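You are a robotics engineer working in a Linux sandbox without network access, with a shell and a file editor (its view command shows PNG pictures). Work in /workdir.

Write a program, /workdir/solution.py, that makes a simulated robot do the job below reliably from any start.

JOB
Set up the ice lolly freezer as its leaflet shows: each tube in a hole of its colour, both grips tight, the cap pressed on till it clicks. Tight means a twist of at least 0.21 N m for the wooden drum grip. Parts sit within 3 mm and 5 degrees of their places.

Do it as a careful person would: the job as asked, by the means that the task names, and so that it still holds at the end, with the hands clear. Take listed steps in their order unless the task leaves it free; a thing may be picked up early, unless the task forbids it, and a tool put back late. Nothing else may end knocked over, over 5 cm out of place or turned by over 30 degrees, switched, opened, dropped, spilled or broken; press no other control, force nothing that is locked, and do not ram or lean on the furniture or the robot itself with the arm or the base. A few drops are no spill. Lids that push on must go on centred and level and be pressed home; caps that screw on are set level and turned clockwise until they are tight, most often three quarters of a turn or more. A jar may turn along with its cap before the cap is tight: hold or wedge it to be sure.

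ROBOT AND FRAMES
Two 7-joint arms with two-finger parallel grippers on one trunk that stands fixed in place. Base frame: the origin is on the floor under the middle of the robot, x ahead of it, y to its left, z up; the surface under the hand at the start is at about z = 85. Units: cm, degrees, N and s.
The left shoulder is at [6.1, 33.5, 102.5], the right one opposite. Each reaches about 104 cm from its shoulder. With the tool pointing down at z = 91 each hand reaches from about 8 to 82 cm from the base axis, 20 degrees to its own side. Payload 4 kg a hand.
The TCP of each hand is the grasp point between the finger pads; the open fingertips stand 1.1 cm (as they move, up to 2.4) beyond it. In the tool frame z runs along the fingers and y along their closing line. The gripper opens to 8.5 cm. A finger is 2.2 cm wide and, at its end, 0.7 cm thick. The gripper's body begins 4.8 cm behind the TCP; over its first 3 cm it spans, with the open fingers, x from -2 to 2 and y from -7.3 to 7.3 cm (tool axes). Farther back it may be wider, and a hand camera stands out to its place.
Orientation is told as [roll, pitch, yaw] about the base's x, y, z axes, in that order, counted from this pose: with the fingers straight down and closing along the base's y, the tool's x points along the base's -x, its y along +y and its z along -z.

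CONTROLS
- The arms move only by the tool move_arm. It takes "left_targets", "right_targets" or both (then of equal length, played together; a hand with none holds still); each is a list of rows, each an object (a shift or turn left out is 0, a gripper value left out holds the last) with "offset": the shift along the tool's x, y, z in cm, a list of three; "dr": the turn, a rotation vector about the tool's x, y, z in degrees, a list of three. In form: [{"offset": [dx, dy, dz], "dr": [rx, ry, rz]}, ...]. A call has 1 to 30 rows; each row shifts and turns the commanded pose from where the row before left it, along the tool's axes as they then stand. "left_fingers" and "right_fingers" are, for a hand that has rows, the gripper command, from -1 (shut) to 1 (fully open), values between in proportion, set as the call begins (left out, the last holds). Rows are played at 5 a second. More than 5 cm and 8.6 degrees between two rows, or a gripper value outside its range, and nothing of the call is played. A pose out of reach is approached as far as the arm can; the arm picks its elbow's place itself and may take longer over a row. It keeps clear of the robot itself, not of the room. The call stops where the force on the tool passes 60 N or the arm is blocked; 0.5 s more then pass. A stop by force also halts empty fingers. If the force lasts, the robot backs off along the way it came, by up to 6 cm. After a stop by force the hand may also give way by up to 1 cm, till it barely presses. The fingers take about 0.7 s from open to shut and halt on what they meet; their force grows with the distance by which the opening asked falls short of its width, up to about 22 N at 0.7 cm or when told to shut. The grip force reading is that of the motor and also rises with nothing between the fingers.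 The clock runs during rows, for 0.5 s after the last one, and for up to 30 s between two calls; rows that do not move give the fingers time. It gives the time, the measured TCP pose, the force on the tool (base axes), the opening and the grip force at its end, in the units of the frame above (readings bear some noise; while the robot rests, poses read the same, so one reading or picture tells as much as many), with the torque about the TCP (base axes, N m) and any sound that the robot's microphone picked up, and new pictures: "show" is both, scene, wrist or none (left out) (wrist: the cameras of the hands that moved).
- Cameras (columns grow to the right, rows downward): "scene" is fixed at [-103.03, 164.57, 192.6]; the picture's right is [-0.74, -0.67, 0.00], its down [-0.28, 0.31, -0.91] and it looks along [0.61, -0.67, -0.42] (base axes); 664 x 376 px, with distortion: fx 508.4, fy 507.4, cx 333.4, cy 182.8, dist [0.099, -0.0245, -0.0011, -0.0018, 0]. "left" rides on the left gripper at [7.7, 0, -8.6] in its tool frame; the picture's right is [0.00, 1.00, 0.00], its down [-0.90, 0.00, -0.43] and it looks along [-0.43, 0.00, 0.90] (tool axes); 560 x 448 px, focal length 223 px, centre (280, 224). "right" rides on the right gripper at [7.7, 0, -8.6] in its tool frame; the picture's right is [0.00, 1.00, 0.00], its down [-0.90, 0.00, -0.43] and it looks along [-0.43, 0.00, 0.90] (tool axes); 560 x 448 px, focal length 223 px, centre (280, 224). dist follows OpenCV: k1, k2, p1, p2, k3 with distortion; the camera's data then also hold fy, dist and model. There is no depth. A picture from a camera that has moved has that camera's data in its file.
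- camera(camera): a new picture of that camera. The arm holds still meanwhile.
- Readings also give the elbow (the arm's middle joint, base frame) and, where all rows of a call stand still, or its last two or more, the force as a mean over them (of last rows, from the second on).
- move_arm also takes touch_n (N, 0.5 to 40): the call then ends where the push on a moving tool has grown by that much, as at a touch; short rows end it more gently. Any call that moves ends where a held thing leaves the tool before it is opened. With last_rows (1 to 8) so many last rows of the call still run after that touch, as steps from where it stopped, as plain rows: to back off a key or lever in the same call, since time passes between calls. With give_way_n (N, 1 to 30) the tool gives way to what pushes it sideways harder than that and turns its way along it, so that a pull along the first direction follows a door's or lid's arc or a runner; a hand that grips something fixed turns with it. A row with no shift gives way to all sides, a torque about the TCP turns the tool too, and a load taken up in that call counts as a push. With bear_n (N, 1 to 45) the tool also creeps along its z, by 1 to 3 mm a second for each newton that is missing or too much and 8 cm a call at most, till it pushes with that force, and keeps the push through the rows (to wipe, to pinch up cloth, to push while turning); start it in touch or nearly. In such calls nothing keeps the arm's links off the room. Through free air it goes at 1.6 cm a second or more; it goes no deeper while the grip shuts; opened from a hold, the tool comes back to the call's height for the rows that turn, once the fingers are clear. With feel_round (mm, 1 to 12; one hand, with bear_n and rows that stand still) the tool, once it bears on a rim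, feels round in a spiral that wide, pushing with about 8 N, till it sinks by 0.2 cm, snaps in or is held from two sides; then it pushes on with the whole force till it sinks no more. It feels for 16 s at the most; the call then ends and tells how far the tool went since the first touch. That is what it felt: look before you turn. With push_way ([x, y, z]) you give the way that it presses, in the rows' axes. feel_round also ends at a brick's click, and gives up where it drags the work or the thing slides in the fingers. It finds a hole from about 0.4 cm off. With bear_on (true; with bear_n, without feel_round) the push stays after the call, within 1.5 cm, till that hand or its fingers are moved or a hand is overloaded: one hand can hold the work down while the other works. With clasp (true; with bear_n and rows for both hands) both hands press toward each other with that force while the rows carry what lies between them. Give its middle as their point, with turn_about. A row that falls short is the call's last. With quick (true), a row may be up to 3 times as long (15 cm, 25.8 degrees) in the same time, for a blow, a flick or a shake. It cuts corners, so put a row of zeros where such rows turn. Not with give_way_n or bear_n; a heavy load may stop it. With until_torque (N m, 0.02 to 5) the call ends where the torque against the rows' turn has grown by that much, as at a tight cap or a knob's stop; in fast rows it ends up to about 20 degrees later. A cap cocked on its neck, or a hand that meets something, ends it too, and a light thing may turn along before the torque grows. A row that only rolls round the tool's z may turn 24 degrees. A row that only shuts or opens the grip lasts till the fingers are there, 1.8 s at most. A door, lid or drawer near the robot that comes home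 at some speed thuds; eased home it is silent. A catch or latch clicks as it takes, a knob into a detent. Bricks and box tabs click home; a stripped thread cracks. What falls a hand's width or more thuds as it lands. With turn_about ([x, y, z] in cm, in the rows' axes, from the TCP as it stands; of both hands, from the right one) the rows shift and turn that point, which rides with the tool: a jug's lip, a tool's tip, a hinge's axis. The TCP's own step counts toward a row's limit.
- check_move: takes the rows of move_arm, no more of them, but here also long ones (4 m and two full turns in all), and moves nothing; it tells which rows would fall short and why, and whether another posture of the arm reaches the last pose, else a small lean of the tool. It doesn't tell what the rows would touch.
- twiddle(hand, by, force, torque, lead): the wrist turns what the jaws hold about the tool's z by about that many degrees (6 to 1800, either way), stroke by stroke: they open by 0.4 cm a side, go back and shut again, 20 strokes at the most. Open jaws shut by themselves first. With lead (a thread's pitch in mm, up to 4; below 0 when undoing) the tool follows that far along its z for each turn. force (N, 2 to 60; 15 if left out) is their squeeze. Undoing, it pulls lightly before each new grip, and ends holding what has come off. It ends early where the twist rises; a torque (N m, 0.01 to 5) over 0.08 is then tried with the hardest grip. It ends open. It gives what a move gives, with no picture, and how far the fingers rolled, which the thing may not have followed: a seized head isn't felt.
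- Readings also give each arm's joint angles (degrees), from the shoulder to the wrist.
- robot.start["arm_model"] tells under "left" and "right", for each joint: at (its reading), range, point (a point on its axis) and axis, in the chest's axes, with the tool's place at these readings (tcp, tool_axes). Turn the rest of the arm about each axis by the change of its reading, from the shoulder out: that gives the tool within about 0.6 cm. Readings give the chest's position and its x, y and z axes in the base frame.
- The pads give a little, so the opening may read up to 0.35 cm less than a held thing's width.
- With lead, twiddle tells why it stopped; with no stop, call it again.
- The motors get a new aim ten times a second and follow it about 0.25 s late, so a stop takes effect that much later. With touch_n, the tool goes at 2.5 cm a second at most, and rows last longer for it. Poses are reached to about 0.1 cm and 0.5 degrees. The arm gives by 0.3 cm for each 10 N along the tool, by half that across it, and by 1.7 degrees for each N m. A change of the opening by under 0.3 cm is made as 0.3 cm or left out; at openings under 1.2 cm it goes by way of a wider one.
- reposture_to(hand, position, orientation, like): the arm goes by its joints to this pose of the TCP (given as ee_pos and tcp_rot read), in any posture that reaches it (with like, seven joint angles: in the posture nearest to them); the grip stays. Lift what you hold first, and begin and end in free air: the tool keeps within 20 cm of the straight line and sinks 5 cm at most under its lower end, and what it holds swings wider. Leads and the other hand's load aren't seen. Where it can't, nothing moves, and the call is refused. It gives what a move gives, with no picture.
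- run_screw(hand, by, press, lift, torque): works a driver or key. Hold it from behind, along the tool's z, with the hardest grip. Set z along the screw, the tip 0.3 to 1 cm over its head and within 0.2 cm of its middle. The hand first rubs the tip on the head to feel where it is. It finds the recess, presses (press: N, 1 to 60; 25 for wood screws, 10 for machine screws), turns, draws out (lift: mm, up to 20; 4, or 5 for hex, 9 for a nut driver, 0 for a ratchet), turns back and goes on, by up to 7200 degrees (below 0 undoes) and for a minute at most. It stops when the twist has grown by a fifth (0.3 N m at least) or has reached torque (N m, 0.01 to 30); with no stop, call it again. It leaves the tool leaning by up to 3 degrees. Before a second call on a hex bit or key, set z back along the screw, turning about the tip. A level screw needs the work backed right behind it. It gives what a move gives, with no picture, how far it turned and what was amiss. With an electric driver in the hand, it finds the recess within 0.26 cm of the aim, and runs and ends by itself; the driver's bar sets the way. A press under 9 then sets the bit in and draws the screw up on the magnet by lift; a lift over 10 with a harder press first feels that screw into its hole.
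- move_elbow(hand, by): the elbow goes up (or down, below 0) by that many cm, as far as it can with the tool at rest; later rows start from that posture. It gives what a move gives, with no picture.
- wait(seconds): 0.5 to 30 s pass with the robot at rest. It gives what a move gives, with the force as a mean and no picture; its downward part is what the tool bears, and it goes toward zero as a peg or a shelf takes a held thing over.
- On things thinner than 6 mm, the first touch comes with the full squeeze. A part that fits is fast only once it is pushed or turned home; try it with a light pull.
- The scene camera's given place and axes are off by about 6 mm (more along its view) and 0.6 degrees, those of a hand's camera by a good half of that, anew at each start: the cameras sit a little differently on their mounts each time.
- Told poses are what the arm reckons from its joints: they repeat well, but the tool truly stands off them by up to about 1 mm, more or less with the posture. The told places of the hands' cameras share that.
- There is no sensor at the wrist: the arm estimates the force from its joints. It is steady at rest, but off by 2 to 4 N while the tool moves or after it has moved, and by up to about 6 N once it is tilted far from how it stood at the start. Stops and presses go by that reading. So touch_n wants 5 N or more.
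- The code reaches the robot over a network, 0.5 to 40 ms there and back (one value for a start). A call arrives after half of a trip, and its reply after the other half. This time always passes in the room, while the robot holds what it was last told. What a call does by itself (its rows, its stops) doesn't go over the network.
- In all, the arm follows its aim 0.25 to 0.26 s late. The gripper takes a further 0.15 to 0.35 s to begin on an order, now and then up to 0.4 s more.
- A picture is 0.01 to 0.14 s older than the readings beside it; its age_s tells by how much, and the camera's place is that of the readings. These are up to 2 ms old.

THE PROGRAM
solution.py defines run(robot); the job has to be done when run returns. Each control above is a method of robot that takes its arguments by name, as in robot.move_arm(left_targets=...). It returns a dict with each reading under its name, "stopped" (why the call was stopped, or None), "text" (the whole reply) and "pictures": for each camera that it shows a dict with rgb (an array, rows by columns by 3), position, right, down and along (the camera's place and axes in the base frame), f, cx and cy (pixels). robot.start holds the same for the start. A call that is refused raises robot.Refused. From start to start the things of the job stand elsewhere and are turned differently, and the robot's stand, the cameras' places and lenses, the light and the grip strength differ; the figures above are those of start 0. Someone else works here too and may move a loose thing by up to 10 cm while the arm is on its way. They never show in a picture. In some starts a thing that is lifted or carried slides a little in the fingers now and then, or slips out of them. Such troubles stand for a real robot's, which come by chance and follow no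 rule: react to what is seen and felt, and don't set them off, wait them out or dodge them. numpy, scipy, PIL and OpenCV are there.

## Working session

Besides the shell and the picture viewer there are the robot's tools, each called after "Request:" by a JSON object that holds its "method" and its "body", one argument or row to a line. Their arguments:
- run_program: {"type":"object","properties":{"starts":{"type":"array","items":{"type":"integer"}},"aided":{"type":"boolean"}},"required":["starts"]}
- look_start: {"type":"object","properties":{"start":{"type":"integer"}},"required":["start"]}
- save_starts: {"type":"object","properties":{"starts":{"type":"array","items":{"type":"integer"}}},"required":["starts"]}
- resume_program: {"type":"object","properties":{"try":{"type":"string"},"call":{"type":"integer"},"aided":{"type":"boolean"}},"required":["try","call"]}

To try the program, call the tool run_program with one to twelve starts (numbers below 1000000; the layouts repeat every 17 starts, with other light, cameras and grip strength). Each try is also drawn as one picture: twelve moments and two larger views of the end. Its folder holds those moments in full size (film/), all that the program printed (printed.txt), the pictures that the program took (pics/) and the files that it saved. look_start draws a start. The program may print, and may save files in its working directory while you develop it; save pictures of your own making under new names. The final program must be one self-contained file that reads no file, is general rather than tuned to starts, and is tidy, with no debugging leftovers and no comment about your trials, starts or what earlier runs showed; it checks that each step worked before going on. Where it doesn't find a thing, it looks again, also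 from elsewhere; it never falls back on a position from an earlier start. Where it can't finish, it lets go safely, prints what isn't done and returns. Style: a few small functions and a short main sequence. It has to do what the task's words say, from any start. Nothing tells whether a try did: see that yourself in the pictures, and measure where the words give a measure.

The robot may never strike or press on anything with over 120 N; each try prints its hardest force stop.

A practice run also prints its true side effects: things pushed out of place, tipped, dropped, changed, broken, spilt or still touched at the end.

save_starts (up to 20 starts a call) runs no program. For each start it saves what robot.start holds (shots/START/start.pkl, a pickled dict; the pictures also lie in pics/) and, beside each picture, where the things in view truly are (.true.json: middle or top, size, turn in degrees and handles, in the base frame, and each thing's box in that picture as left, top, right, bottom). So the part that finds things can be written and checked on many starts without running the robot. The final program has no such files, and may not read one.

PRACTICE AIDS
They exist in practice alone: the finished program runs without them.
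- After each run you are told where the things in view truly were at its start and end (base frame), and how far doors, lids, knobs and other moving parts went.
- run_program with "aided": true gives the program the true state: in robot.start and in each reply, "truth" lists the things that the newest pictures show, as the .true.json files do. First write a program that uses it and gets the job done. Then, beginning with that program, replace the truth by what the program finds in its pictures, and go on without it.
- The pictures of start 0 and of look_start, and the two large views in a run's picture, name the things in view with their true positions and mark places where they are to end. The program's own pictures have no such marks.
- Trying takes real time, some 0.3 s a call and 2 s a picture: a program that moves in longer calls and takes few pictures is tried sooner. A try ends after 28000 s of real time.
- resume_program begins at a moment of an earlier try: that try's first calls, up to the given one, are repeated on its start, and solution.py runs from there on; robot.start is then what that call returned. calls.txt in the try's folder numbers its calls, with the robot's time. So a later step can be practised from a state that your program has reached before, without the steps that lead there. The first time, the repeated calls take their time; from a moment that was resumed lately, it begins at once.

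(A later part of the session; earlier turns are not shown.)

Request:
{"method": "run_program", "body": {
  "starts": [78,79,80,81,82,83,84,85,86,87]
}}

```text
start 78: the program ran to its end; ended at 1318 s after 720 calls; force stops 0; side effects: none; picture: runs/023_start78/film.png
truly, at the start (base frame, cm): ice lolly drum middle [34.9, 18.0, 92.9], turned -90.0 degrees; tube plate middle [40.5, 46.0, 86.9], turned -90.0 degrees; red lolly tube middle [23.4, -27.5, 86.3], turned -169.0 degrees; green lolly tube middle [28.0, -2.5, 91.3], turned -90.0 degrees; orange lolly tube middle [46.8, -12.5, 91.3], turned -87.0 degrees; orange lolly tube middle [49.6, -17.7, 91.3], turned -66.0 degrees; green lolly tube middle [28.0, -7.5, 91.3], turned -90.0 degrees; red lolly tube middle [36.8, -7.4, 91.3], turned 100.0 degrees; red lolly tube middle [23.0, -12.5, 91.3], turned -90.0 degrees; green lolly tube middle [28.0, -12.5, 91.3], turned -90.0 degrees; orange lolly tube middle [33.0, -12.5, 91.3], turned -90.0 degrees; orange lolly tube middle [33.0, -17.5, 91.3], turned -90.0 degrees; green lolly tube middle [37.5, -21.8, 91.3], turned -87.0 degrees; red lolly tube middle [23.0, -17.5, 91.3], turned -90.0 degrees; salt basket middle [25.8, 53.7, 89.6], turned 19.0 degrees; yellow stick cup middle [41.0, -17.0, 91.3], turned -90.0 degrees
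truly, at the end (base frame, cm): ice lolly drum middle [34.9, 18.0, 92.9], turned -90.0 degrees; tube plate middle [35.5, 18.0, 99.4], turned 90.0 degrees; red lolly tube middle [33.7, 11.0, 95.6], turned 60.0 degrees; green lolly tube middle [40.5, 12.8, 95.6], turned -166.0 degrees; orange lolly tube middle [28.5, 20.0, 95.6], turned 6.0 degrees; orange lolly tube middle [28.4, 16.2, 95.6], turned -118.0 degrees; green lolly tube middle [40.8, 23.1, 95.6], turned -16.0 degrees; red lolly tube middle [37.4, 11.0, 95.6], turned -43.0 degrees; red lolly tube middle [33.6, 24.9, 95.6], turned -93.0 degrees; green lolly tube middle [30.4, 23.2, 95.6], turned 90.0 degrees; orange lolly tube middle [42.6, 15.9, 95.6], turned -148.0 degrees; orange lolly tube middle [42.5, 19.9, 95.6], turned 177.0 degrees; green lolly tube middle [30.5, 12.8, 95.6], turned 159.0 degrees; red lolly tube middle [37.5, 24.9, 95.6], turned -104.0 degrees; salt basket middle [35.5, 17.9, 98.4], turned 115.0 degrees; yellow stick cup middle [26.7, 9.2, 95.7], turned 127.0 degrees
The freezer is set up.

start 79: the program ran to its end; ended at 1293 s after 711 calls; force stops 0; side effects: none; picture: runs/023_start79/film.png
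truly, at the start (base frame, cm): ice lolly drum middle [34.9, 23.0, 92.9], turned -90.0 degrees; tube plate middle [40.5, 51.0, 86.9], turned -90.0 degrees; red lolly tube middle [23.0, 2.5, 91.3], turned -90.0 degrees; green lolly tube middle [28.0, 2.5, 91.3], turned -90.0 degrees; orange lolly tube middle [33.0, 2.5, 91.3], turned -90.0 degrees; orange lolly tube middle [47.7, -7.1, 91.3], turned 49.0 degrees; green lolly tube middle [28.0, -2.5, 91.3], turned -90.0 degrees; red lolly tube middle [23.0, -2.5, 91.3], turned -90.0 degrees; red lolly tube middle [49.5, -13.2, 91.3], turned -28.0 degrees; green lolly tube middle [39.1, -22.2, 86.3], turned -154.0 degrees; orange lolly tube middle [33.0, -7.5, 91.3], turned -90.0 degrees; orange lolly tube middle [33.0, -12.5, 91.3], turned -90.0 degrees; green lolly tube middle [42.8, -18.3, 90.5], turned 166.0 degrees; red lolly tube middle [23.0, -12.5, 91.3], turned -90.0 degrees; salt basket middle [25.2, 59.2, 89.6], turned -156.0 degrees; yellow stick cup middle [38.7, -10.5, 91.3], turned 31.0 degrees
truly, at the end (base frame, cm): ice lolly drum middle [34.9, 23.0, 92.9], turned -90.0 degrees; tube plate middle [35.6, 23.0, 99.4], turned 90.0 degrees; green lolly tube middle [40.8, 28.0, 95.6], turned 76.0 degrees; orange lolly tube middle [42.6, 20.9, 95.6], turned -96.0 degrees; orange lolly tube middle [28.5, 21.2, 95.6], turned 125.0 degrees; green lolly tube middle [40.6, 17.7, 95.6], turned -172.0 degrees; red lolly tube middle [37.5, 29.9, 95.6], turned -44.0 degrees; red lolly tube middle [33.6, 15.9, 95.6], turned 42.0 degrees; green lolly tube middle [30.4, 17.9, 95.6], turned 137.0 degrees; orange lolly tube middle [42.6, 24.8, 95.6], turned -84.0 degrees; orange lolly tube middle [28.6, 24.9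, 95.6], turned 110.0 degrees; green lolly tube middle [30.6, 28.1, 95.6], turned -117.0 degrees; red lolly tube middle [37.5, 16.0, 95.6], turned 171.0 degrees; salt basket middle [35.5, 23.1, 98.4], turned -57.0 degrees; yellow stick cup middle [26.7, 14.2, 95.7], turned -100.0 degrees; wooden drum grip middle [35.5, 10.0, 102.5], turned 172.0 degrees
The freezer is set up.

start 80: the program ran to its end; ended at 1760 s after 964 calls; force stops 0; side effects: none; picture: runs/023_start80/film.png
truly, at the start (base frame, cm): ice lolly drum middle [34.9, 23.0, 92.9], turned -90.0 degrees; tube plate middle [40.5, 51.0, 86.9], turned -90.0 degrees; red lolly tube middle [23.0, 2.5, 91.3], turned -90.0 degrees; green lolly tube middle [28.0, 2.5, 91.3], turned -90.0 degrees; orange lolly tube middle [33.0, 2.5, 91.3], turned -90.0 degrees; orange lolly tube middle [48.8, -7.8, 91.3], turned -15.0 degrees; green lolly tube middle [38.0, -23.6, 86.3], turned 180.0 degrees; red lolly tube middle [23.0, -2.5, 91.3], turned -90.0 degrees; red lolly tube middle [23.0, -7.5, 91.3], turned -90.0 degrees; green lolly tube middle [31.5, -22.5, 86.3], turned 3.0 degrees; orange lolly tube middle [50.4, -14.4, 91.3], turned -28.0 degrees; orange lolly tube middle [39.1, 2.6, 91.3], turned 101.0 degrees; green lolly tube middle [28.0, -12.5, 91.3], turned -90.0 degrees; red lolly tube middle [28.0, -7.5, 91.3], turned -17.0 degrees; salt basket middle [23.7, 55.0, 89.6], turned -90.0 degrees; yellow stick cup middle [40.6, -10.1, 91.3], turned 94.0 degrees
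truly, at the end (base frame, cm): ice lolly drum middle [34.9, 23.0, 92.9], turned -90.0 degrees; tube plate middle [35.5, 23.0, 99.4], turned 90.0 degrees; green lolly tube middle [40.5, 17.8, 95.6], turned -75.0 degrees; orange lolly tube middle [42.6, 24.8, 95.6], turned -86.0 degrees; orange lolly tube middle [28.5, 24.9, 95.6], turned 91.0 degrees; green lolly tube middle [30.5, 28.2, 95.6], turned 134.0 degrees; red lolly tube middle [37.4, 16.0, 95.6], turned 79.0 degrees; red lolly tube middle [33.7, 30.1, 95.6], turned -75.0 degrees; green lolly tube middle [30.4, 17.8, 95.6], turned -14.0 degrees; orange lolly tube middle [28.4, 21.1, 95.6], turned -5.0 degrees; orange lolly tube middle [42.5, 21.0, 95.6], turned -16.0 degrees; green lolly tube middle [40.8, 28.0, 95.6], turned 76.0 degrees; red lolly tube middle [33.6, 15.8, 95.6], turned 81.0 degrees; salt basket middle [35.5, 22.9, 98.4], turned 13.0 degrees; yellow stick cup middle [26.7, 14.3, 95.7], turned -55.0 degrees; wooden drum grip middle [35.5, 36.0, 102.5], turned 157.0 degrees
Trouble: the plate is not where it was
Trouble: the plate is not in its place
Trouble: the orange tube has left the fingers
Trouble: the orange tube is not in its place
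Trouble: the orange tube has left the fingers
Trouble: the orange tube is not in its place
The freezer is set up.

start 81: the program ran to its end; ended at 1963 s after 837 calls; force stops 0; side effects: none; picture: runs/023_start81/film.png
truly, at the start (base frame, cm): ice lolly drum middle [39.9, 13.0, 92.9], turned -90.0 degrees; tube plate middle [45.5, 41.0, 86.9], turned -90.0 degrees; red lolly tube middle [40.1, -32.4, 86.3], turned 17.0 degrees; green lolly tube middle [33.0, -7.5, 91.3], turned -90.0 degrees; orange lolly tube middle [38.0, -7.5, 91.3], turned -90.0 degrees; orange lolly tube middle [38.0, -12.5, 91.3], turned -90.0 degrees; green lolly tube middle [33.0, -12.5, 91.3], turned -90.0 degrees; red lolly tube middle [55.0, -21.0, 91.3], turned 46.0 degrees; red lolly tube middle [35.5, -32.5, 86.3], turned -161.0 degrees; green lolly tube middle [33.0, -17.5, 91.3], turned -90.0 degrees; orange lolly tube middle [38.0, -17.5, 91.3], turned -90.0 degrees; orange lolly tube middle [38.0, -22.5, 91.3], turned -90.0 degrees; green lolly tube middle [44.7, -28.2, 90.5], turned -84.0 degrees; red lolly tube middle [28.0, -22.5, 91.3], turned -90.0 degrees; salt basket middle [30.8, 50.4, 89.6], turned -16.0 degrees; yellow stick cup middle [47.8, -20.5, 91.3], turned 10.0 degrees
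truly, at the end (base frame, cm): ice lolly drum middle [39.9, 13.0, 92.9], turned -90.0 degrees; tube plate middle [40.5, 13.0, 99.4], turned -90.0 degrees; red lolly tube middle [40.1, -32.4, 86.3], turned 17.0 degrees; green lolly tube middle [33.0, -7.5, 91.3], turned -90.0 degrees; orange lolly tube middle [38.0, -7.5, 91.3], turned -90.0 degrees; orange lolly tube middle [38.0, -12.5, 91.3], turned -90.0 degrees; green lolly tube middle [33.0, -12.5, 91.3], turned -90.0 degrees; red lolly tube middle [55.0, -21.0, 91.3], turned 46.0 degrees; red lolly tube middle [35.5, -32.5, 86.3], turned -161.0 degrees; green lolly tube middle [33.0, -17.5, 91.3], turned -90.0 degrees; orange lolly tube middle [38.0, -17.5, 91.3], turned -90.0 degrees; orange lolly tube middle [38.0, -22.5, 91.3], turned -90.0 degrees; green lolly tube middle [44.7, -28.2, 90.5], turned -84.0 degrees; red lolly tube middle [28.0, -22.5, 91.3], turned -90.0 degrees; yellow stick cup middle [47.8, -20.5, 91.3], turned 10.0 degrees; wooden drum grip middle [40.5, 0.0, 102.5], turned 17.0 degrees
Trouble: the cap has left the fingers
Trouble: the cap is not in its place
Trouble: the cap does not go in
Trouble: the cap does not go in
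Trouble: the cap does not go in
Trouble: the cap is not in its place
Trouble: the cap does not go in
Trouble: the cap does not go in
Trouble: the cap does not go in
Trouble: the cap is not in its place
Trouble: the cap does not go in
Trouble: the cap does not go in
Trouble: the cap does not go in
Trouble: the cap is not in its place
Trouble: the cap does not go in
Trouble: the cap does not go in
Trouble: the cap does not go in
Trouble: the cap is not in its place
Trouble: the cap does not go in
Trouble: the cap does not go in
Trouble: the cap does not go in
Trouble: the cap is not in its place
Not done: the cap, pressing the cap, one red tube, one red tube, one red tube, one red tube, one green tube, one green tube, one green tube, one green tube, one orange tube, one orange tube, one orange tube, one orange tube, finding the holder, the cup

start 82: the program ran to its end; ended at 1288 s after 700 calls; force stops 0; side effects: none; picture: runs/023_start82/film.png
truly, at the start (base frame, cm): ice lolly drum middle [46.7, 14.8, 92.9], turned -178.0 degrees; tube plate middle [50.5, 46.0, 86.9], turned -90.0 degrees; red lolly tube middle [33.0, -2.5, 91.3], turned -90.0 degrees; green lolly tube middle [38.0, -2.5, 91.3], turned -90.0 degrees; orange lolly tube middle [43.0, -2.5, 91.3], turned -90.0 degrees; orange lolly tube middle [48.2, -11.6, 91.3], turned -123.0 degrees; green lolly tube middle [38.0, -7.5, 91.3], turned -90.0 degrees; red lolly tube middle [33.0, -7.5, 91.3], turned -90.0 degrees; red lolly tube middle [33.0, -12.5, 91.3], turned -90.0 degrees; green lolly tube middle [38.0, -12.5, 91.3], turned -90.0 degrees; orange lolly tube middle [56.9, -14.8, 91.3], turned -149.0 degrees; orange lolly tube middle [44.3, -27.5, 86.3],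 turned 177.0 degrees; green lolly tube middle [38.0, -17.5, 91.3], turned -90.0 degrees; red lolly tube middle [49.7, -23.2, 90.5], turned 13.0 degrees; salt basket middle [34.9, 52.7, 89.6], turned 39.0 degrees; yellow stick cup middle [51.0, -17.0, 91.3], turned -90.0 degrees
truly, at the end (base frame, cm): ice lolly drum middle [46.7, 14.8, 92.9], turned -178.0 degrees; tube plate middle [46.7, 14.3, 99.4], turned -178.0 degrees; red lolly tube middle [39.8, 12.1, 95.6], turned 48.0 degrees; green lolly tube middle [52.0, 9.4, 95.6], turned 160.0 degrees; orange lolly tube middle [45.1, 7.2, 95.6], turned -12.0 degrees; orange lolly tube middle [48.9, 7.4, 95.6], turned -59.0 degrees; green lolly tube middle [41.6, 9.1, 95.6], turned 99.0 degrees; red lolly tube middle [53.6, 12.6, 95.6], turned -110.0 degrees; red lolly tube middle [53.6, 16.6, 95.6], turned -176.0 degrees; green lolly tube middle [51.6, 19.5, 95.6], turned -80.0 degrees; orange lolly tube middle [48.3, 21.3, 95.6], turned -148.0 degrees; orange lolly tube middle [44.5, 21.3, 95.6], turned 107.0 degrees; green lolly tube middle [41.3, 19.1, 95.6], turned -122.0 degrees; red lolly tube middle [39.6, 16.0, 95.6], turned 19.0 degrees; salt basket middle [46.6, 14.4, 98.4], turned -115.0 degrees; yellow stick cup middle [37.4, 22.8, 95.7], turned -79.0 degrees
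The freezer is set up.

start 83: the program ran to its end; ended at 1441 s after 759 calls; force stops 0; side effects: none; picture: runs/023_start83/film.png
truly, at the start (base frame, cm): ice lolly drum middle [44.9, 23.0, 92.9], turned -90.0 degrees; tube plate middle [50.5, 51.0, 86.9], turned -90.0 degrees; red lolly tube middle [48.6, 4.0, 91.3], turned -80.0 degrees; green lolly tube middle [38.0, 2.5, 91.3], turned -90.0 degrees; orange lolly tube middle [43.0, 2.5, 91.3], turned -90.0 degrees; orange lolly tube middle [43.0, -2.5, 91.3], turned -90.0 degrees; green lolly tube middle [38.0, -2.5, 91.3], turned -90.0 degrees; red lolly tube middle [50.4, -7.9, 91.3], turned -52.0 degrees; red lolly tube middle [43.9, -18.2, 90.5], turned -37.0 degrees; green lolly tube middle [38.0, -7.5, 91.3], turned -90.0 degrees; orange lolly tube middle [57.0, -14.3, 91.3], turned 138.0 degrees; orange lolly tube middle [43.0, -12.5, 91.3], turned -90.0 degrees; green lolly tube middle [38.0, -12.5, 91.3], turned -90.0 degrees; red lolly tube middle [37.2, -18.3, 90.5], turned 90.0 degrees; salt basket middle [33.7, 55.0, 89.6], turned -90.0 degrees; yellow stick cup middle [49.3, -15.3, 91.3], turned 91.0 degrees
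truly, at the end (base frame, cm): ice lolly drum middle [44.9, 23.0, 92.9], turned -90.0 degrees; tube plate middle [45.6, 23.1, 99.4], turned 90.0 degrees; red lolly tube middle [47.5, 16.0, 95.6], turned 74.0 degrees; green lolly tube middle [40.4, 28.3, 95.6], turned 58.0 degrees; orange lolly tube middle [52.6, 21.2, 95.6], turned -133.0 degrees; orange lolly tube middle [52.6, 25.0, 95.6], turned 178.0 degrees; green lolly tube middle [40.5, 17.9, 95.6], turned 72.0 degrees; red lolly tube middle [43.7, 30.2, 95.6], turned 40.0 degrees; red lolly tube middle [43.7, 16.1, 95.6], turned 15.0 degrees; green lolly tube middle [50.7, 17.9, 95.6], turned -175.0 degrees; orange lolly tube middle [38.6, 21.3, 95.6], turned 105.0 degrees; orange lolly tube middle [38.6, 24.8, 95.6], turned 127.0 degrees; green lolly tube middle [50.8, 28.3, 95.6], turned 80.0 degrees; red lolly tube middle [47.4, 30.0, 95.6], turned 121.0 degrees; salt basket middle [45.7, 23.1, 98.4], turned 24.0 degrees; yellow stick cup middle [36.6, 14.0, 95.7], turned -19.0 degrees
Trouble: the cap is not where it was
Trouble: the cap is not in its place
The freezer is set up.

start 84: the program ran to its end; ended at 1326 s after 715 calls; force stops 0; side effects: none; picture: runs/023_start84/film.png
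truly, at the start (base frame, cm): ice lolly drum middle [34.9, 28.0, 92.9], turned -90.0 degrees; tube plate middle [40.3, 59.5, 86.9], turned -86.0 degrees; red lolly tube middle [21.7, -13.2, 90.5], turned 140.0 degrees; green lolly tube middle [28.0, 7.5, 91.3], turned -90.0 degrees; orange lolly tube middle [33.0, 7.5, 91.3], turned -90.0 degrees; orange lolly tube middle [33.0, 2.5, 91.3], turned -90.0 degrees; green lolly tube middle [28.0, 2.5, 91.3], turned -90.0 degrees; red lolly tube middle [47.2, -9.1, 91.3], turned 139.0 degrees; red lolly tube middle [38.4, 6.4, 91.3], turned 35.0 degrees; green lolly tube middle [28.0, -2.5, 91.3], turned -90.0 degrees; orange lolly tube middle [50.0, -2.1, 91.3], turned 38.0 degrees; orange lolly tube middle [33.0, -7.5, 91.3], turned -90.0 degrees; green lolly tube middle [38.9, -0.9, 91.3], turned 152.0 degrees; red lolly tube middle [23.0, -7.5, 91.3], turned -90.0 degrees; salt basket middle [24.8, 64.2, 89.6], turned -78.0 degrees; yellow stick cup middle [40.8, -11.6, 91.3], turned -51.0 degrees
truly, at the end (base frame, cm): ice lolly drum middle [34.9, 28.0, 92.9], turned -90.0 degrees; tube plate middle [35.5, 28.0, 99.4], turned 90.0 degrees; red lolly tube middle [37.4, 34.9, 95.6], turned -128.0 degrees; green lolly tube middle [30.5, 22.9, 95.6], turned 81.0 degrees; orange lolly tube middle [28.4, 30.0, 95.6], turned 83.0 degrees; orange lolly tube middle [42.6, 29.9, 95.6], turned -77.0 degrees; green lolly tube middle [30.4, 33.2, 95.6], turned 68.0 degrees; red lolly tube middle [33.7, 35.0, 95.6], turned -133.0 degrees; red lolly tube middle [33.7, 21.0, 95.6], turned 56.0 degrees; green lolly tube middle [40.6, 33.2, 95.6], turned 154.0 degrees; orange lolly tube middle [28.6, 26.1, 95.6], turned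 -65.0 degrees; orange lolly tube middle [42.5, 25.9, 95.6], turned -62.0 degrees; green lolly tube middle [40.5, 22.8, 95.6], turned 148.0 degrees; red lolly tube middle [37.4, 20.9, 95.6], turned 119.0 degrees; salt basket middle [35.4, 28.1, 98.4], turned 22.0 degrees; yellow stick cup middle [26.7, 19.2, 95.7], turned 145.0 degrees
The freezer is set up.

start 85: the program ran to its end; ended at 1397 s after 614 calls; force stops 0; side effects: none; picture: runs/023_start85/film.png
truly, at the start (base frame, cm): ice lolly drum middle [34.9, 18.0, 92.9], turned -90.0 degrees; tube plate middle [40.5, 46.0, 86.9], turned -90.0 degrees; red lolly tube middle [23.0, -2.5, 91.3], turned -90.0 degrees; green lolly tube middle [28.0, -2.5, 91.3], turned -90.0 degrees; orange lolly tube middle [33.0, -2.5, 91.3], turned -90.0 degrees; orange lolly tube middle [45.0, -13.3, 91.3], turned -94.0 degrees; green lolly tube middle [25.9, -23.2, 90.5], turned -41.0 degrees; red lolly tube middle [38.0, -4.2, 91.3], turned -137.0 degrees; red lolly tube middle [42.0, -20.3, 91.3], turned -124.0 degrees; green lolly tube middle [23.0, -12.5, 91.3], turned 73.0 degrees; orange lolly tube middle [33.0, -12.5, 91.3], turned -90.0 degrees; orange lolly tube middle [35.2, -27.5, 86.3], turned 179.0 degrees; green lolly tube middle [28.0, -17.5, 91.3], turned -90.0 degrees; red lolly tube middle [23.0, -17.5, 91.3], turned -90.0 degrees; salt basket middle [24.7, 55.9, 89.6], turned -176.0 degrees; yellow stick cup middle [49.2, -18.9, 91.3], turned 37.0 degrees
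truly, at the end (base frame, cm): ice lolly drum middle [34.9, 18.0, 92.9], turned -90.0 degrees; tube plate middle [35.5, 18.0, 99.4], turned 90.0 degrees; red lolly tube middle [23.0, -2.5, 91.3], turned -90.0 degrees; green lolly tube middle [28.0, -2.5, 91.3], turned -90.0 degrees; orange lolly tube middle [33.0, -2.5, 91.3], turned -90.0 degrees; orange lolly tube middle [45.0, -13.3, 91.3], turned -94.0 degrees; green lolly tube middle [25.9, -23.2, 90.5], turned -41.0 degrees; red lolly tube middle [38.0, -4.2, 91.3], turned -137.0 degrees; red lolly tube middle [42.0, -20.3, 91.3], turned -124.0 degrees; green lolly tube middle [23.0, -12.5, 91.3], turned 73.0 degrees; orange lolly tube middle [33.0, -12.5, 91.3], turned -90.0 degrees; orange lolly tube middle [35.2, -27.5, 86.3], turned 179.0 degrees; green lolly tube middle [28.0, -17.5, 91.3], turned -90.0 degrees; red lolly tube middle [23.0, -17.5, 91.3], turned -90.0 degrees; salt basket middle [52.6, 20.6, 89.2], turned -79.0 degrees; yellow stick cup middle [49.2, -18.9, 91.3], turned 37.0 degrees
Trouble: the basket has left the fingers
Trouble: the basket is not in its place
Trouble: the next part is not in sight and in reach
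Trouble: the basket is not in its place
Trouble: the fingers did not shut on the basket
Trouble: the basket is not in its place
Trouble: the basket is not where it was
Trouble: the basket is not in its place
Trouble: the basket is not where it was
Trouble: the basket is not in its place
Trouble: the basket is not where it was
Trouble: the basket is not in its place
Not done: the basket, finding the basket's neck, the cap, pressing the cap, one red tube, one red tube, one red tube, one red tube, one green tube, one green tube, one green tube, one green tube, one orange tube, one orange tube, one orange tube, one orange tube, finding the holder, the cup

start 86: the program ran to its end; ended at 1274 s after 698 calls; force stops 0; side effects: none; picture: runs/023_start86/film.png
truly, at the start (base frame, cm): ice lolly drum middle [38.3, 20.5, 92.9], turned 14.0 degrees; tube plate middle [40.3, 50.5, 86.9], turned -89.0 degrees; red lolly tube middle [23.4, 1.8, 91.3], turned -89.0 degrees; green lolly tube middle [28.4, 1.9, 91.3], turned -89.0 degrees; orange lolly tube middle [33.4, 2.0, 91.3], turned -89.0 degrees; orange lolly tube middle [33.5, -3.0, 91.3], turned -89.0 degrees; green lolly tube middle [28.5, -3.1, 91.3], turned -89.0 degrees; red lolly tube middle [49.5, -10.4, 91.3], turned 75.0 degrees; red lolly tube middle [23.6, -8.2, 91.3], turned -89.0 degrees; green lolly tube middle [28.6, -8.1, 91.3], turned -89.0 degrees; orange lolly tube middle [26.9, -23.1, 86.3], turned -10.0 degrees; orange lolly tube middle [33.6, -13.0, 91.3], turned -89.0 degrees; green lolly tube middle [49.6, -15.7, 91.3], turned 168.0 degrees; red lolly tube middle [23.6, -13.2, 91.3], turned -89.0 degrees; salt basket middle [21.4, 67.8, 87.2], turned -6.0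 degrees; yellow stick cup middle [41.6, -12.4, 91.3], turned -89.0 degrees
truly, at the end (base frame, cm): ice lolly drum middle [38.3, 20.5, 92.9], turned 14.0 degrees; tube plate middle [38.2, 20.9, 99.4], turned -165.0 degrees; red lolly tube middle [32.0, 17.3, 95.6], turned 105.0 degrees; green lolly tube middle [42.0, 27.1, 95.6], turned 29.0 degrees; orange lolly tube middle [38.3, 13.7, 95.6], turned -32.0 degrees; orange lolly tube middle [41.7, 14.5, 95.6], turned -66.0 degrees; green lolly tube middle [44.5, 17.3, 95.6], turned 138.0 degrees; red lolly tube middle [30.9, 21.0, 95.6], turned 75.0 degrees; red lolly tube middle [44.5, 24.7, 95.6], turned -163.0 degrees; green lolly tube middle [34.5, 14.7, 95.6], turned 128.0 degrees; orange lolly tube middle [34.7, 27.3, 95.6], turned -90.0 degrees; orange lolly tube middle [38.3, 28.2, 95.6], turned 47.0 degrees; green lolly tube middle [31.9, 24.5, 95.6], turned 122.0 degrees; red lolly tube middle [45.5, 20.8, 95.6], turned -159.0 degrees; salt basket middle [38.3, 20.9, 98.4], turned 105.0 degrees; yellow stick cup middle [48.9, 14.7, 95.7], turned -144.0 degrees
The freezer is set up.

start 87: the program ran to its end; ended at 1640 s after 881 calls; force stops 0; side effects: none; picture: runs/023_start87/film.png
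truly, at the start (base frame, cm): ice lolly drum middle [34.9, 13.0, 92.9], turned -90.0 degrees; tube plate middle [41.8, 47.0, 86.9], turned 96.0 degrees; red lolly tube middle [23.0, -7.5, 91.3], turned -90.0 degrees; green lolly tube middle [28.0, -7.5, 91.3], turned -90.0 degrees; orange lolly tube middle [38.7, -7.7, 91.3], turned 58.0 degrees; orange lolly tube middle [37.0, -16.6, 91.3], turned 127.0 degrees; green lolly tube middle [16.8, -30.6, 86.1], turned -57.0 degrees; red lolly tube middle [23.0, -12.5, 91.3], turned -90.0 degrees; red lolly tube middle [23.0, -17.5, 91.3], turned -90.0 degrees; green lolly tube middle [28.0, -17.5, 91.3], turned -90.0 degrees; orange lolly tube middle [50.9, -18.7, 91.3], turned -90.0 degrees; orange lolly tube middle [37.2, -23.4, 91.3], turned -110.0 degrees; green lolly tube middle [28.9, -32.3, 86.3], turned 157.0 degrees; red lolly tube middle [23.0, -22.5, 91.3], turned -90.0 degrees; salt basket middle [23.7, 45.0, 89.6], turned -90.0 degrees; yellow stick cup middle [43.9, -24.2, 91.3], turned -9.0 degrees
truly, at the end (base frame, cm): ice lolly drum middle [34.9, 13.0, 92.9], turned -90.0 degrees; tube plate middle [35.5, 12.9, 99.4], turned -90.0 degrees; red lolly tube middle [37.4, 19.9, 95.6], turned 10.0 degrees; green lolly tube middle [40.6, 7.6, 95.6], turned -83.0 degrees; orange lolly tube middle [42.6, 10.9, 95.6], turned 10.0 degrees; orange lolly tube middle [42.5, 14.7, 95.6], turned 165.0 degrees; green lolly tube middle [30.4, 7.7, 95.6], turned 74.0 degrees; red lolly tube middle [37.4, 6.0, 95.6], turned 86.0 degrees; red lolly tube middle [33.6, 5.8, 95.6], turned -76.0 degrees; green lolly tube middle [40.5, 18.1, 95.6], turned -99.0 degrees; orange lolly tube middle [28.3, 11.0, 95.6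], turned -150.0 degrees; orange lolly tube middle [28.5, 14.9, 95.6], turned 147.0 degrees; green lolly tube middle [30.4, 18.1, 95.6], turned 137.0 degrees; red lolly tube middle [33.6, 19.9, 95.6], turned 26.0 degrees; salt basket middle [35.6, 13.0, 98.4], turned 29.0 degrees; yellow stick cup middle [26.6, 4.2, 95.7], turned -115.0 degrees
Trouble: the plate is not where it was
Trouble: the plate is not in its place
Trouble: the grip has left the fingers
Trouble: the grip is not in its place
The freezer is set up.
```

```bash
cd /workdir; ls; ls runs | tail -12; cat runs/023_start81/printed.txt | tail -40; echo ------; cat runs/023_start85/printed.txt | tail -40
```

```text
__pycache__
bak
base.py
build.sh
c1.py
c2.py
c3.py
c4.py
cal0.py
cal1.py
calL0.pkl
calR0.pkl
dev.py
e21.py
e22.py
e23.py
e24.py
e25.py
e26.py
e27.py
ed.py
f1.txt
f2.txt
fake.py
final_023.py
g57.pkl
geo.py
hooks.py
lg.sh
lv.py
m1.py
m2.py
m3.py
m4.py
m5.py
mont.py
o1
o2
pics
resume.py
runs
sh.sh
shots
solution.py
src
src_020
start0
survey.py
sv
t1.py
t10.py
t11.py
t12.py
t13.py
t14.py
t15.py
t16.py
t17.py
t18.py
t19.py
t2.py
t20.py
t21.py
t22.py
t23.py
t24.py
t25.py
t3.py
t4.py
t5.py
t6.py
t6.sh
t7.py
t8.py
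t9.py
tr.sh
v
022_start76
022_start77
023_start78
023_start79
023_start80
023_start81
023_start82
023_start83
023_start84
023_start85
023_start86
023_start87
Trouble: the cap has left the fingers
Trouble: the cap is not in its place
Trouble: the cap does not go in
Trouble: the cap does not go in
Trouble: the cap does not go in
Trouble: the cap is not in its place
Trouble: the cap does not go in
Trouble: the cap does not go in
Trouble: the cap does not go in
Trouble: the cap is not in its place
Trouble: the cap does not go in
Trouble: the cap does not go in
Trouble: the cap does not go in
Trouble: the cap is not in its place
Trouble: the cap does not go in
Trouble: the cap does not go in
Trouble: the cap does not go in
Trouble: the cap is not in its place
Trouble: the cap does not go in
Trouble: the cap does not go in
Trouble: the cap does not go in
Trouble: the cap is not in its place
Not done: the cap, pressing the cap, one red tube, one red tube, one red tube, one red tube, one green tube, one green tube, one green tube, one green tube, one orange tube, one orange tube, one orange tube, one orange tube, finding the holder, the cup
------
Trouble: the basket has left the fingers
Trouble: the basket is not in its place
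Trouble: the next part is not in sight and in reach
Trouble: the basket is not in its place
Trouble: the fingers did not shut on the basket
Trouble: the basket is not in its place
Trouble: the basket is not where it was
Trouble: the basket is not in its place
Trouble: the basket is not where it was
Trouble: the basket is not in its place
Trouble: the basket is not where it was
Trouble: the basket is not in its place
Not done: the basket, finding the basket's neck, the cap, pressing the cap, one red tube, one red tube, one red tube, one red tube, one green tube, one green tube, one green tube, one green tube, one orange tube, one orange tube, one orange tube, one orange tube, finding the holder, the cup
```

```bash
cd /workdir; cat src/a_geometry.py src/b_parts.py
```

```text
"""Set up the ice lolly freezer in the order of its leaflet.

Plate onto the studs, both grips screwed tight, salt basket, cap, red, green and orange tubes,
stick cup. Every part is found by fitting its outline to pictures from the hand cameras.
Lengths are in cm; a pose is a 4 x 4 matrix in the base frame.
"""
from contextlib import contextmanager, suppress
from dataclasses import dataclass, replace
from functools import partial
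from itertools import product

import cv2
import numpy as np
from scipy.spatial.transform import Rotation

X, Y, UP = np.eye(3)
DOWN = np.diag([-1.0, 1.0, -1.0])     # the tool's axes at roll = pitch = yaw = 0


class Trouble(Exception):
    """A step did not go as it should."""


# ------------------------------------------------------------------ geometry

def unit(v):
    return v / (norm(v, keepdims=True) + 1e-12)


def dot(a, b):
    return (a * b).sum(-1)


def pose(place=(0, 0, 0), axes=np.eye(3)):
    place = np.asarray(place, float)
    result = np.zeros(np.broadcast_shapes(place.shape[:-1], axes.shape[:-2]) + (4, 4))
    result[..., :3, :3], result[..., :3, 3], result[..., 3, 3] = axes, place, 1
    return result


def frame(place, z, x):
    """The pose with this z axis and with its x axis as near to x as can be."""
    z = unit(np.asarray(z, float))
    y = unit(np.cross(z, x))
    return pose(place, np.stack(np.broadcast_arrays(np.cross(y, z), y, z), -1))


def turn(axis, degrees):
    return pose(axes=Rotation.from_rotvec(np.multiply.outer(degrees, axis), degrees=True).as_matrix())


def heading(degrees):
    a = np.radians(degrees)
    return np.stack([np.cos(a), np.sin(a), 0 * a], -1)


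def apply(poses, points):
    return points @ np.swapaxes(poses[..., :3, :3], -1, -2) + poses[..., None, :3, 3]


def nudge(step):
    """The pose of a small shift and rotation vector."""
    return pose(step[:3], Rotation.from_rotvec(step[3:]).as_matrix())


def strides(path):
    """The shifts and rotation vectors from each pose of a path to the next, in that pose's axes."""
    steps = inverse(path[:-1]) @ path[1:]
    return steps[:, :3, 3], Rotation.from_matrix(steps[:, :3, :3]).as_rotvec(degrees=True)


inverse, norm = np.linalg.inv, partial(np.linalg.norm, axis=-1)


# ------------------------------------------------------------------ the parts

@dataclass(frozen=True, eq=False)
class Kind:
    """A part's shape, with z along its axis."""
    name: str
    profile: tuple = ()       # (height, radius) corners of its turned body, from the foot up
    colour: str = None
    painted: float = 0        # the body is bare steel up to this height
    lines: tuple = ()         # edges seen from above: (points, outward normals, colour within)
    extras: tuple = ()        # further blocks that it fills, see blocks
    lift: float = 0           # the height of its origin as it stands
    tips: tuple = ()          # heights that the fingertips may reach down to, taking it by its head
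    rests_on: tuple = ()      # the two corners that it lies on, if it can lie
    waists: tuple = ()        # heights at which it may be taken as it lies

    @property
    def length(self):
        return max((s for s, _ in self.profile), default=0)

    @property
    def girth(self):
        return max((r for _, r in self.profile), default=1)

    def radius(self, height):
        return np.interp(height, *zip(*self.profile))

    @property
    def blocks(self):
        """Upright boxes with round corners: x, y, bottom, top, half length, half width, added radius."""
        pairs = zip(self.profile, self.profile[1:])
        return [(0, 0, s0, s1, 0, 0, max(r0, r1)) for (s0, r0), (s1, r1) in pairs if s1 > s0] + [*self.extras]


@dataclass(eq=False)
class Thing:
    kind: Kind
    pose: np.ndarray
    score: float = 0          # how well the pictures bore it out
    sunk: float = -np.inf     # it is hidden up to this height

    def point(self, height):
        return self.pose[:3, 3] + height * self.pose[:3, 2]

    @property
    def middle(self):
        return self.point(self.kind.length / 2)

    @property
    def lying(self):
        return abs(self.pose[2, 2]) < 0.5


def ring(centre, radius, colour=None, arc=(0, 360), count=36):
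    """A level circle; with a radius below 0 the colour lies outside it."""
    normals = heading(np.linspace(*arc, count, endpoint=False))
    return np.asarray(centre) + radius * normals, normals, colour


def edges(start, end, normal):
    """A straight edge and its twin across the middle."""
    return [(side * np.linspace(start, end, 12), side * np.tile(normal, (12, 1)), None) for side in (1, -1)]


TABLE_TOP, BOARD_TOP, RACK_TOP, PLATE_TOP = 85, 85.8, 90.4, 98.6
HOLE_ANGLES = 15 + 30 * np.arange(12)
HOLES = list(zip(7.3 * heading(HOLE_ANGLES), ['red', 'green', 'orange', 'orange', 'green', 'red'] * 2))
RACK_HOLES = [np.array([x, y, 0]) for x in (-5, 0, 5) for y in (-7.5, -2.5, 2.5, 7.5)]
STUD_TOPS = [np.array([x, 0, 1.4]) for x in (13, -13)]             # in the plate's axes
HOLDER_TOPS = [12.5 * heading(a) - 6.2 * UP for a in (-45, 135)]   # likewise; it is at one of them

TABLE = Kind('table', extras=((50, 0, 75, TABLE_TOP, 35, 150, 0),))
SHOULDER = Kind('shoulder', extras=((0, 0, -30, 35, 0, 0, 5.5),))
BOARD = (6, 28, -5.4, -4.6, 17, 40, 0)       # a block in the rack's axes
RACK = Kind('rack', lift=4.6,
            lines=(*(ring(hole, 1.2, count=12) for hole in RACK_HOLES),
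                   *edges((7.5, -9, 0), (7.5, 9, 0), X), *edges((-7, 10, 0), (7, 10, 0), Y)),
            extras=((0, 0, -4.6, 0, 7.5, 10, 0), BOARD,
                    (12.5, 6.5, -4.6, -3, 0, 0, 0.35), (12.5, 0.5, -4.6, -3, 0, 0, 0.35)))   # and pegs
DRUM = Kind('drum', lift=12.4,
            lines=(ring((0, 0, 0), 10.1, count=72), *edges((10.8, 1.6, 0), (14.3, 1.6, 0), Y),
                   *edges((10.8, -1.6, 0), (14.3, -1.6, 0), -Y), *edges((14.6, -1.3, 0), (14.6, 1.3, 0), X)),
            extras=((0, 0, -12.4, 0, 0, 0, 10.2), (0, 0, -0.5, 0, 14.6, 1.6, 0),
                    *((x, 0, 0, 1.8, 0, 0, 0.4) for x, _, _ in STUD_TOPS),
                    *((x, y, -12.4, -5.9, 0, 0, 2.45) for x, y, _ in HOLDER_TOPS)))
STUD = Kind('stud', lines=(ring((0, 0, 0), 0.32, 'white', count=24),))
NECK = Kind('neck', lines=(ring((0, 0, 0), -1.75, 'white'),))
HOLDER = Kind('holder', lines=(ring((0, 0, 0), 2.45, 'white'), ring((0, 0, 0), -2.05, 'white')))
PLATE = Kind('plate', ((0, 0), (0, 2.5), (2, 2.5), (2, 0)), lift=0.3, tips=(0.35,),
             lines=tuple(ring(hole, 1.74, colour + ' ring', (angle + 40, angle + 340), 15)
                         for (hole, colour), angle in zip(HOLES, HOLE_ANGLES)),
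             extras=((0, 0, -0.3, 0, 0, 0, 10.3), (0, 0, -0.3, 0, 13, 0, 1.5)))
GRIP = Kind('grip', ((0, 0), (0, 1.15), (1.25, 1.15), (2.5, 1.31), (4, 1.4), (6.9, 1.4), (7.4, 1.28),
                     (7.78, 1), (7.95, 0.6), (7.95, 0)), 'brown', 1.25,
            tips=(4.8, 5.5), rests_on=((4, 1.4), (6.9, 1.4)), waists=(2.6, 3.2, 4.2, 5.2))
BASKET = Kind('basket', ((0, 0), (0, 1.45), (0.6, 1.9), (6.1, 1.9), (6.1, 2.5), (6.4, 2.5), (6.4, 1.9),
                         (7.7, 1.9), (7.7, 0)), 'white', lines=(ring((0, 0, 7.7), -1.75, 'white'),),
              tips=(6.55,), rests_on=((0.6, 1.9), (6.1, 2.5)), waists=(3.2, 2.2))
CAP = Kind('cap', ((0, 0), (0, 2.35), (1.68, 2.35), (1.68, 0)), 'blue', tips=(0.45,))
CUP = Kind('cup', ((0, 0), (0, 1.9), (6.5, 1.9), (6.5, 0)), 'yellow', tips=(5.1,),
           extras=((0, 0, 6.5, 11, 0, 0, 1.5),), rests_on=((0, 1.9), (6.5, 1.9)), waists=(2, 1.3))
TUBES = [Kind(colour + ' tube', ((0, 0), (0, 0.65), (0.3, 0.9), (0.9, 1.1), (8.4, 1.1), (8.4, 1.5), (8.7, 1.5),
                                 (8.7, 1.2), (11, 1.2), (11, 0)), colour, 8.4, (ring((0, 0, 11), 1, 'dark'),),
              tips=(9,), rests_on=((0.9, 1.1), (8.4, 1.5)), waists=(5.5, 4, 2.5))
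         for colour in ('red', 'green', 'orange')]
```

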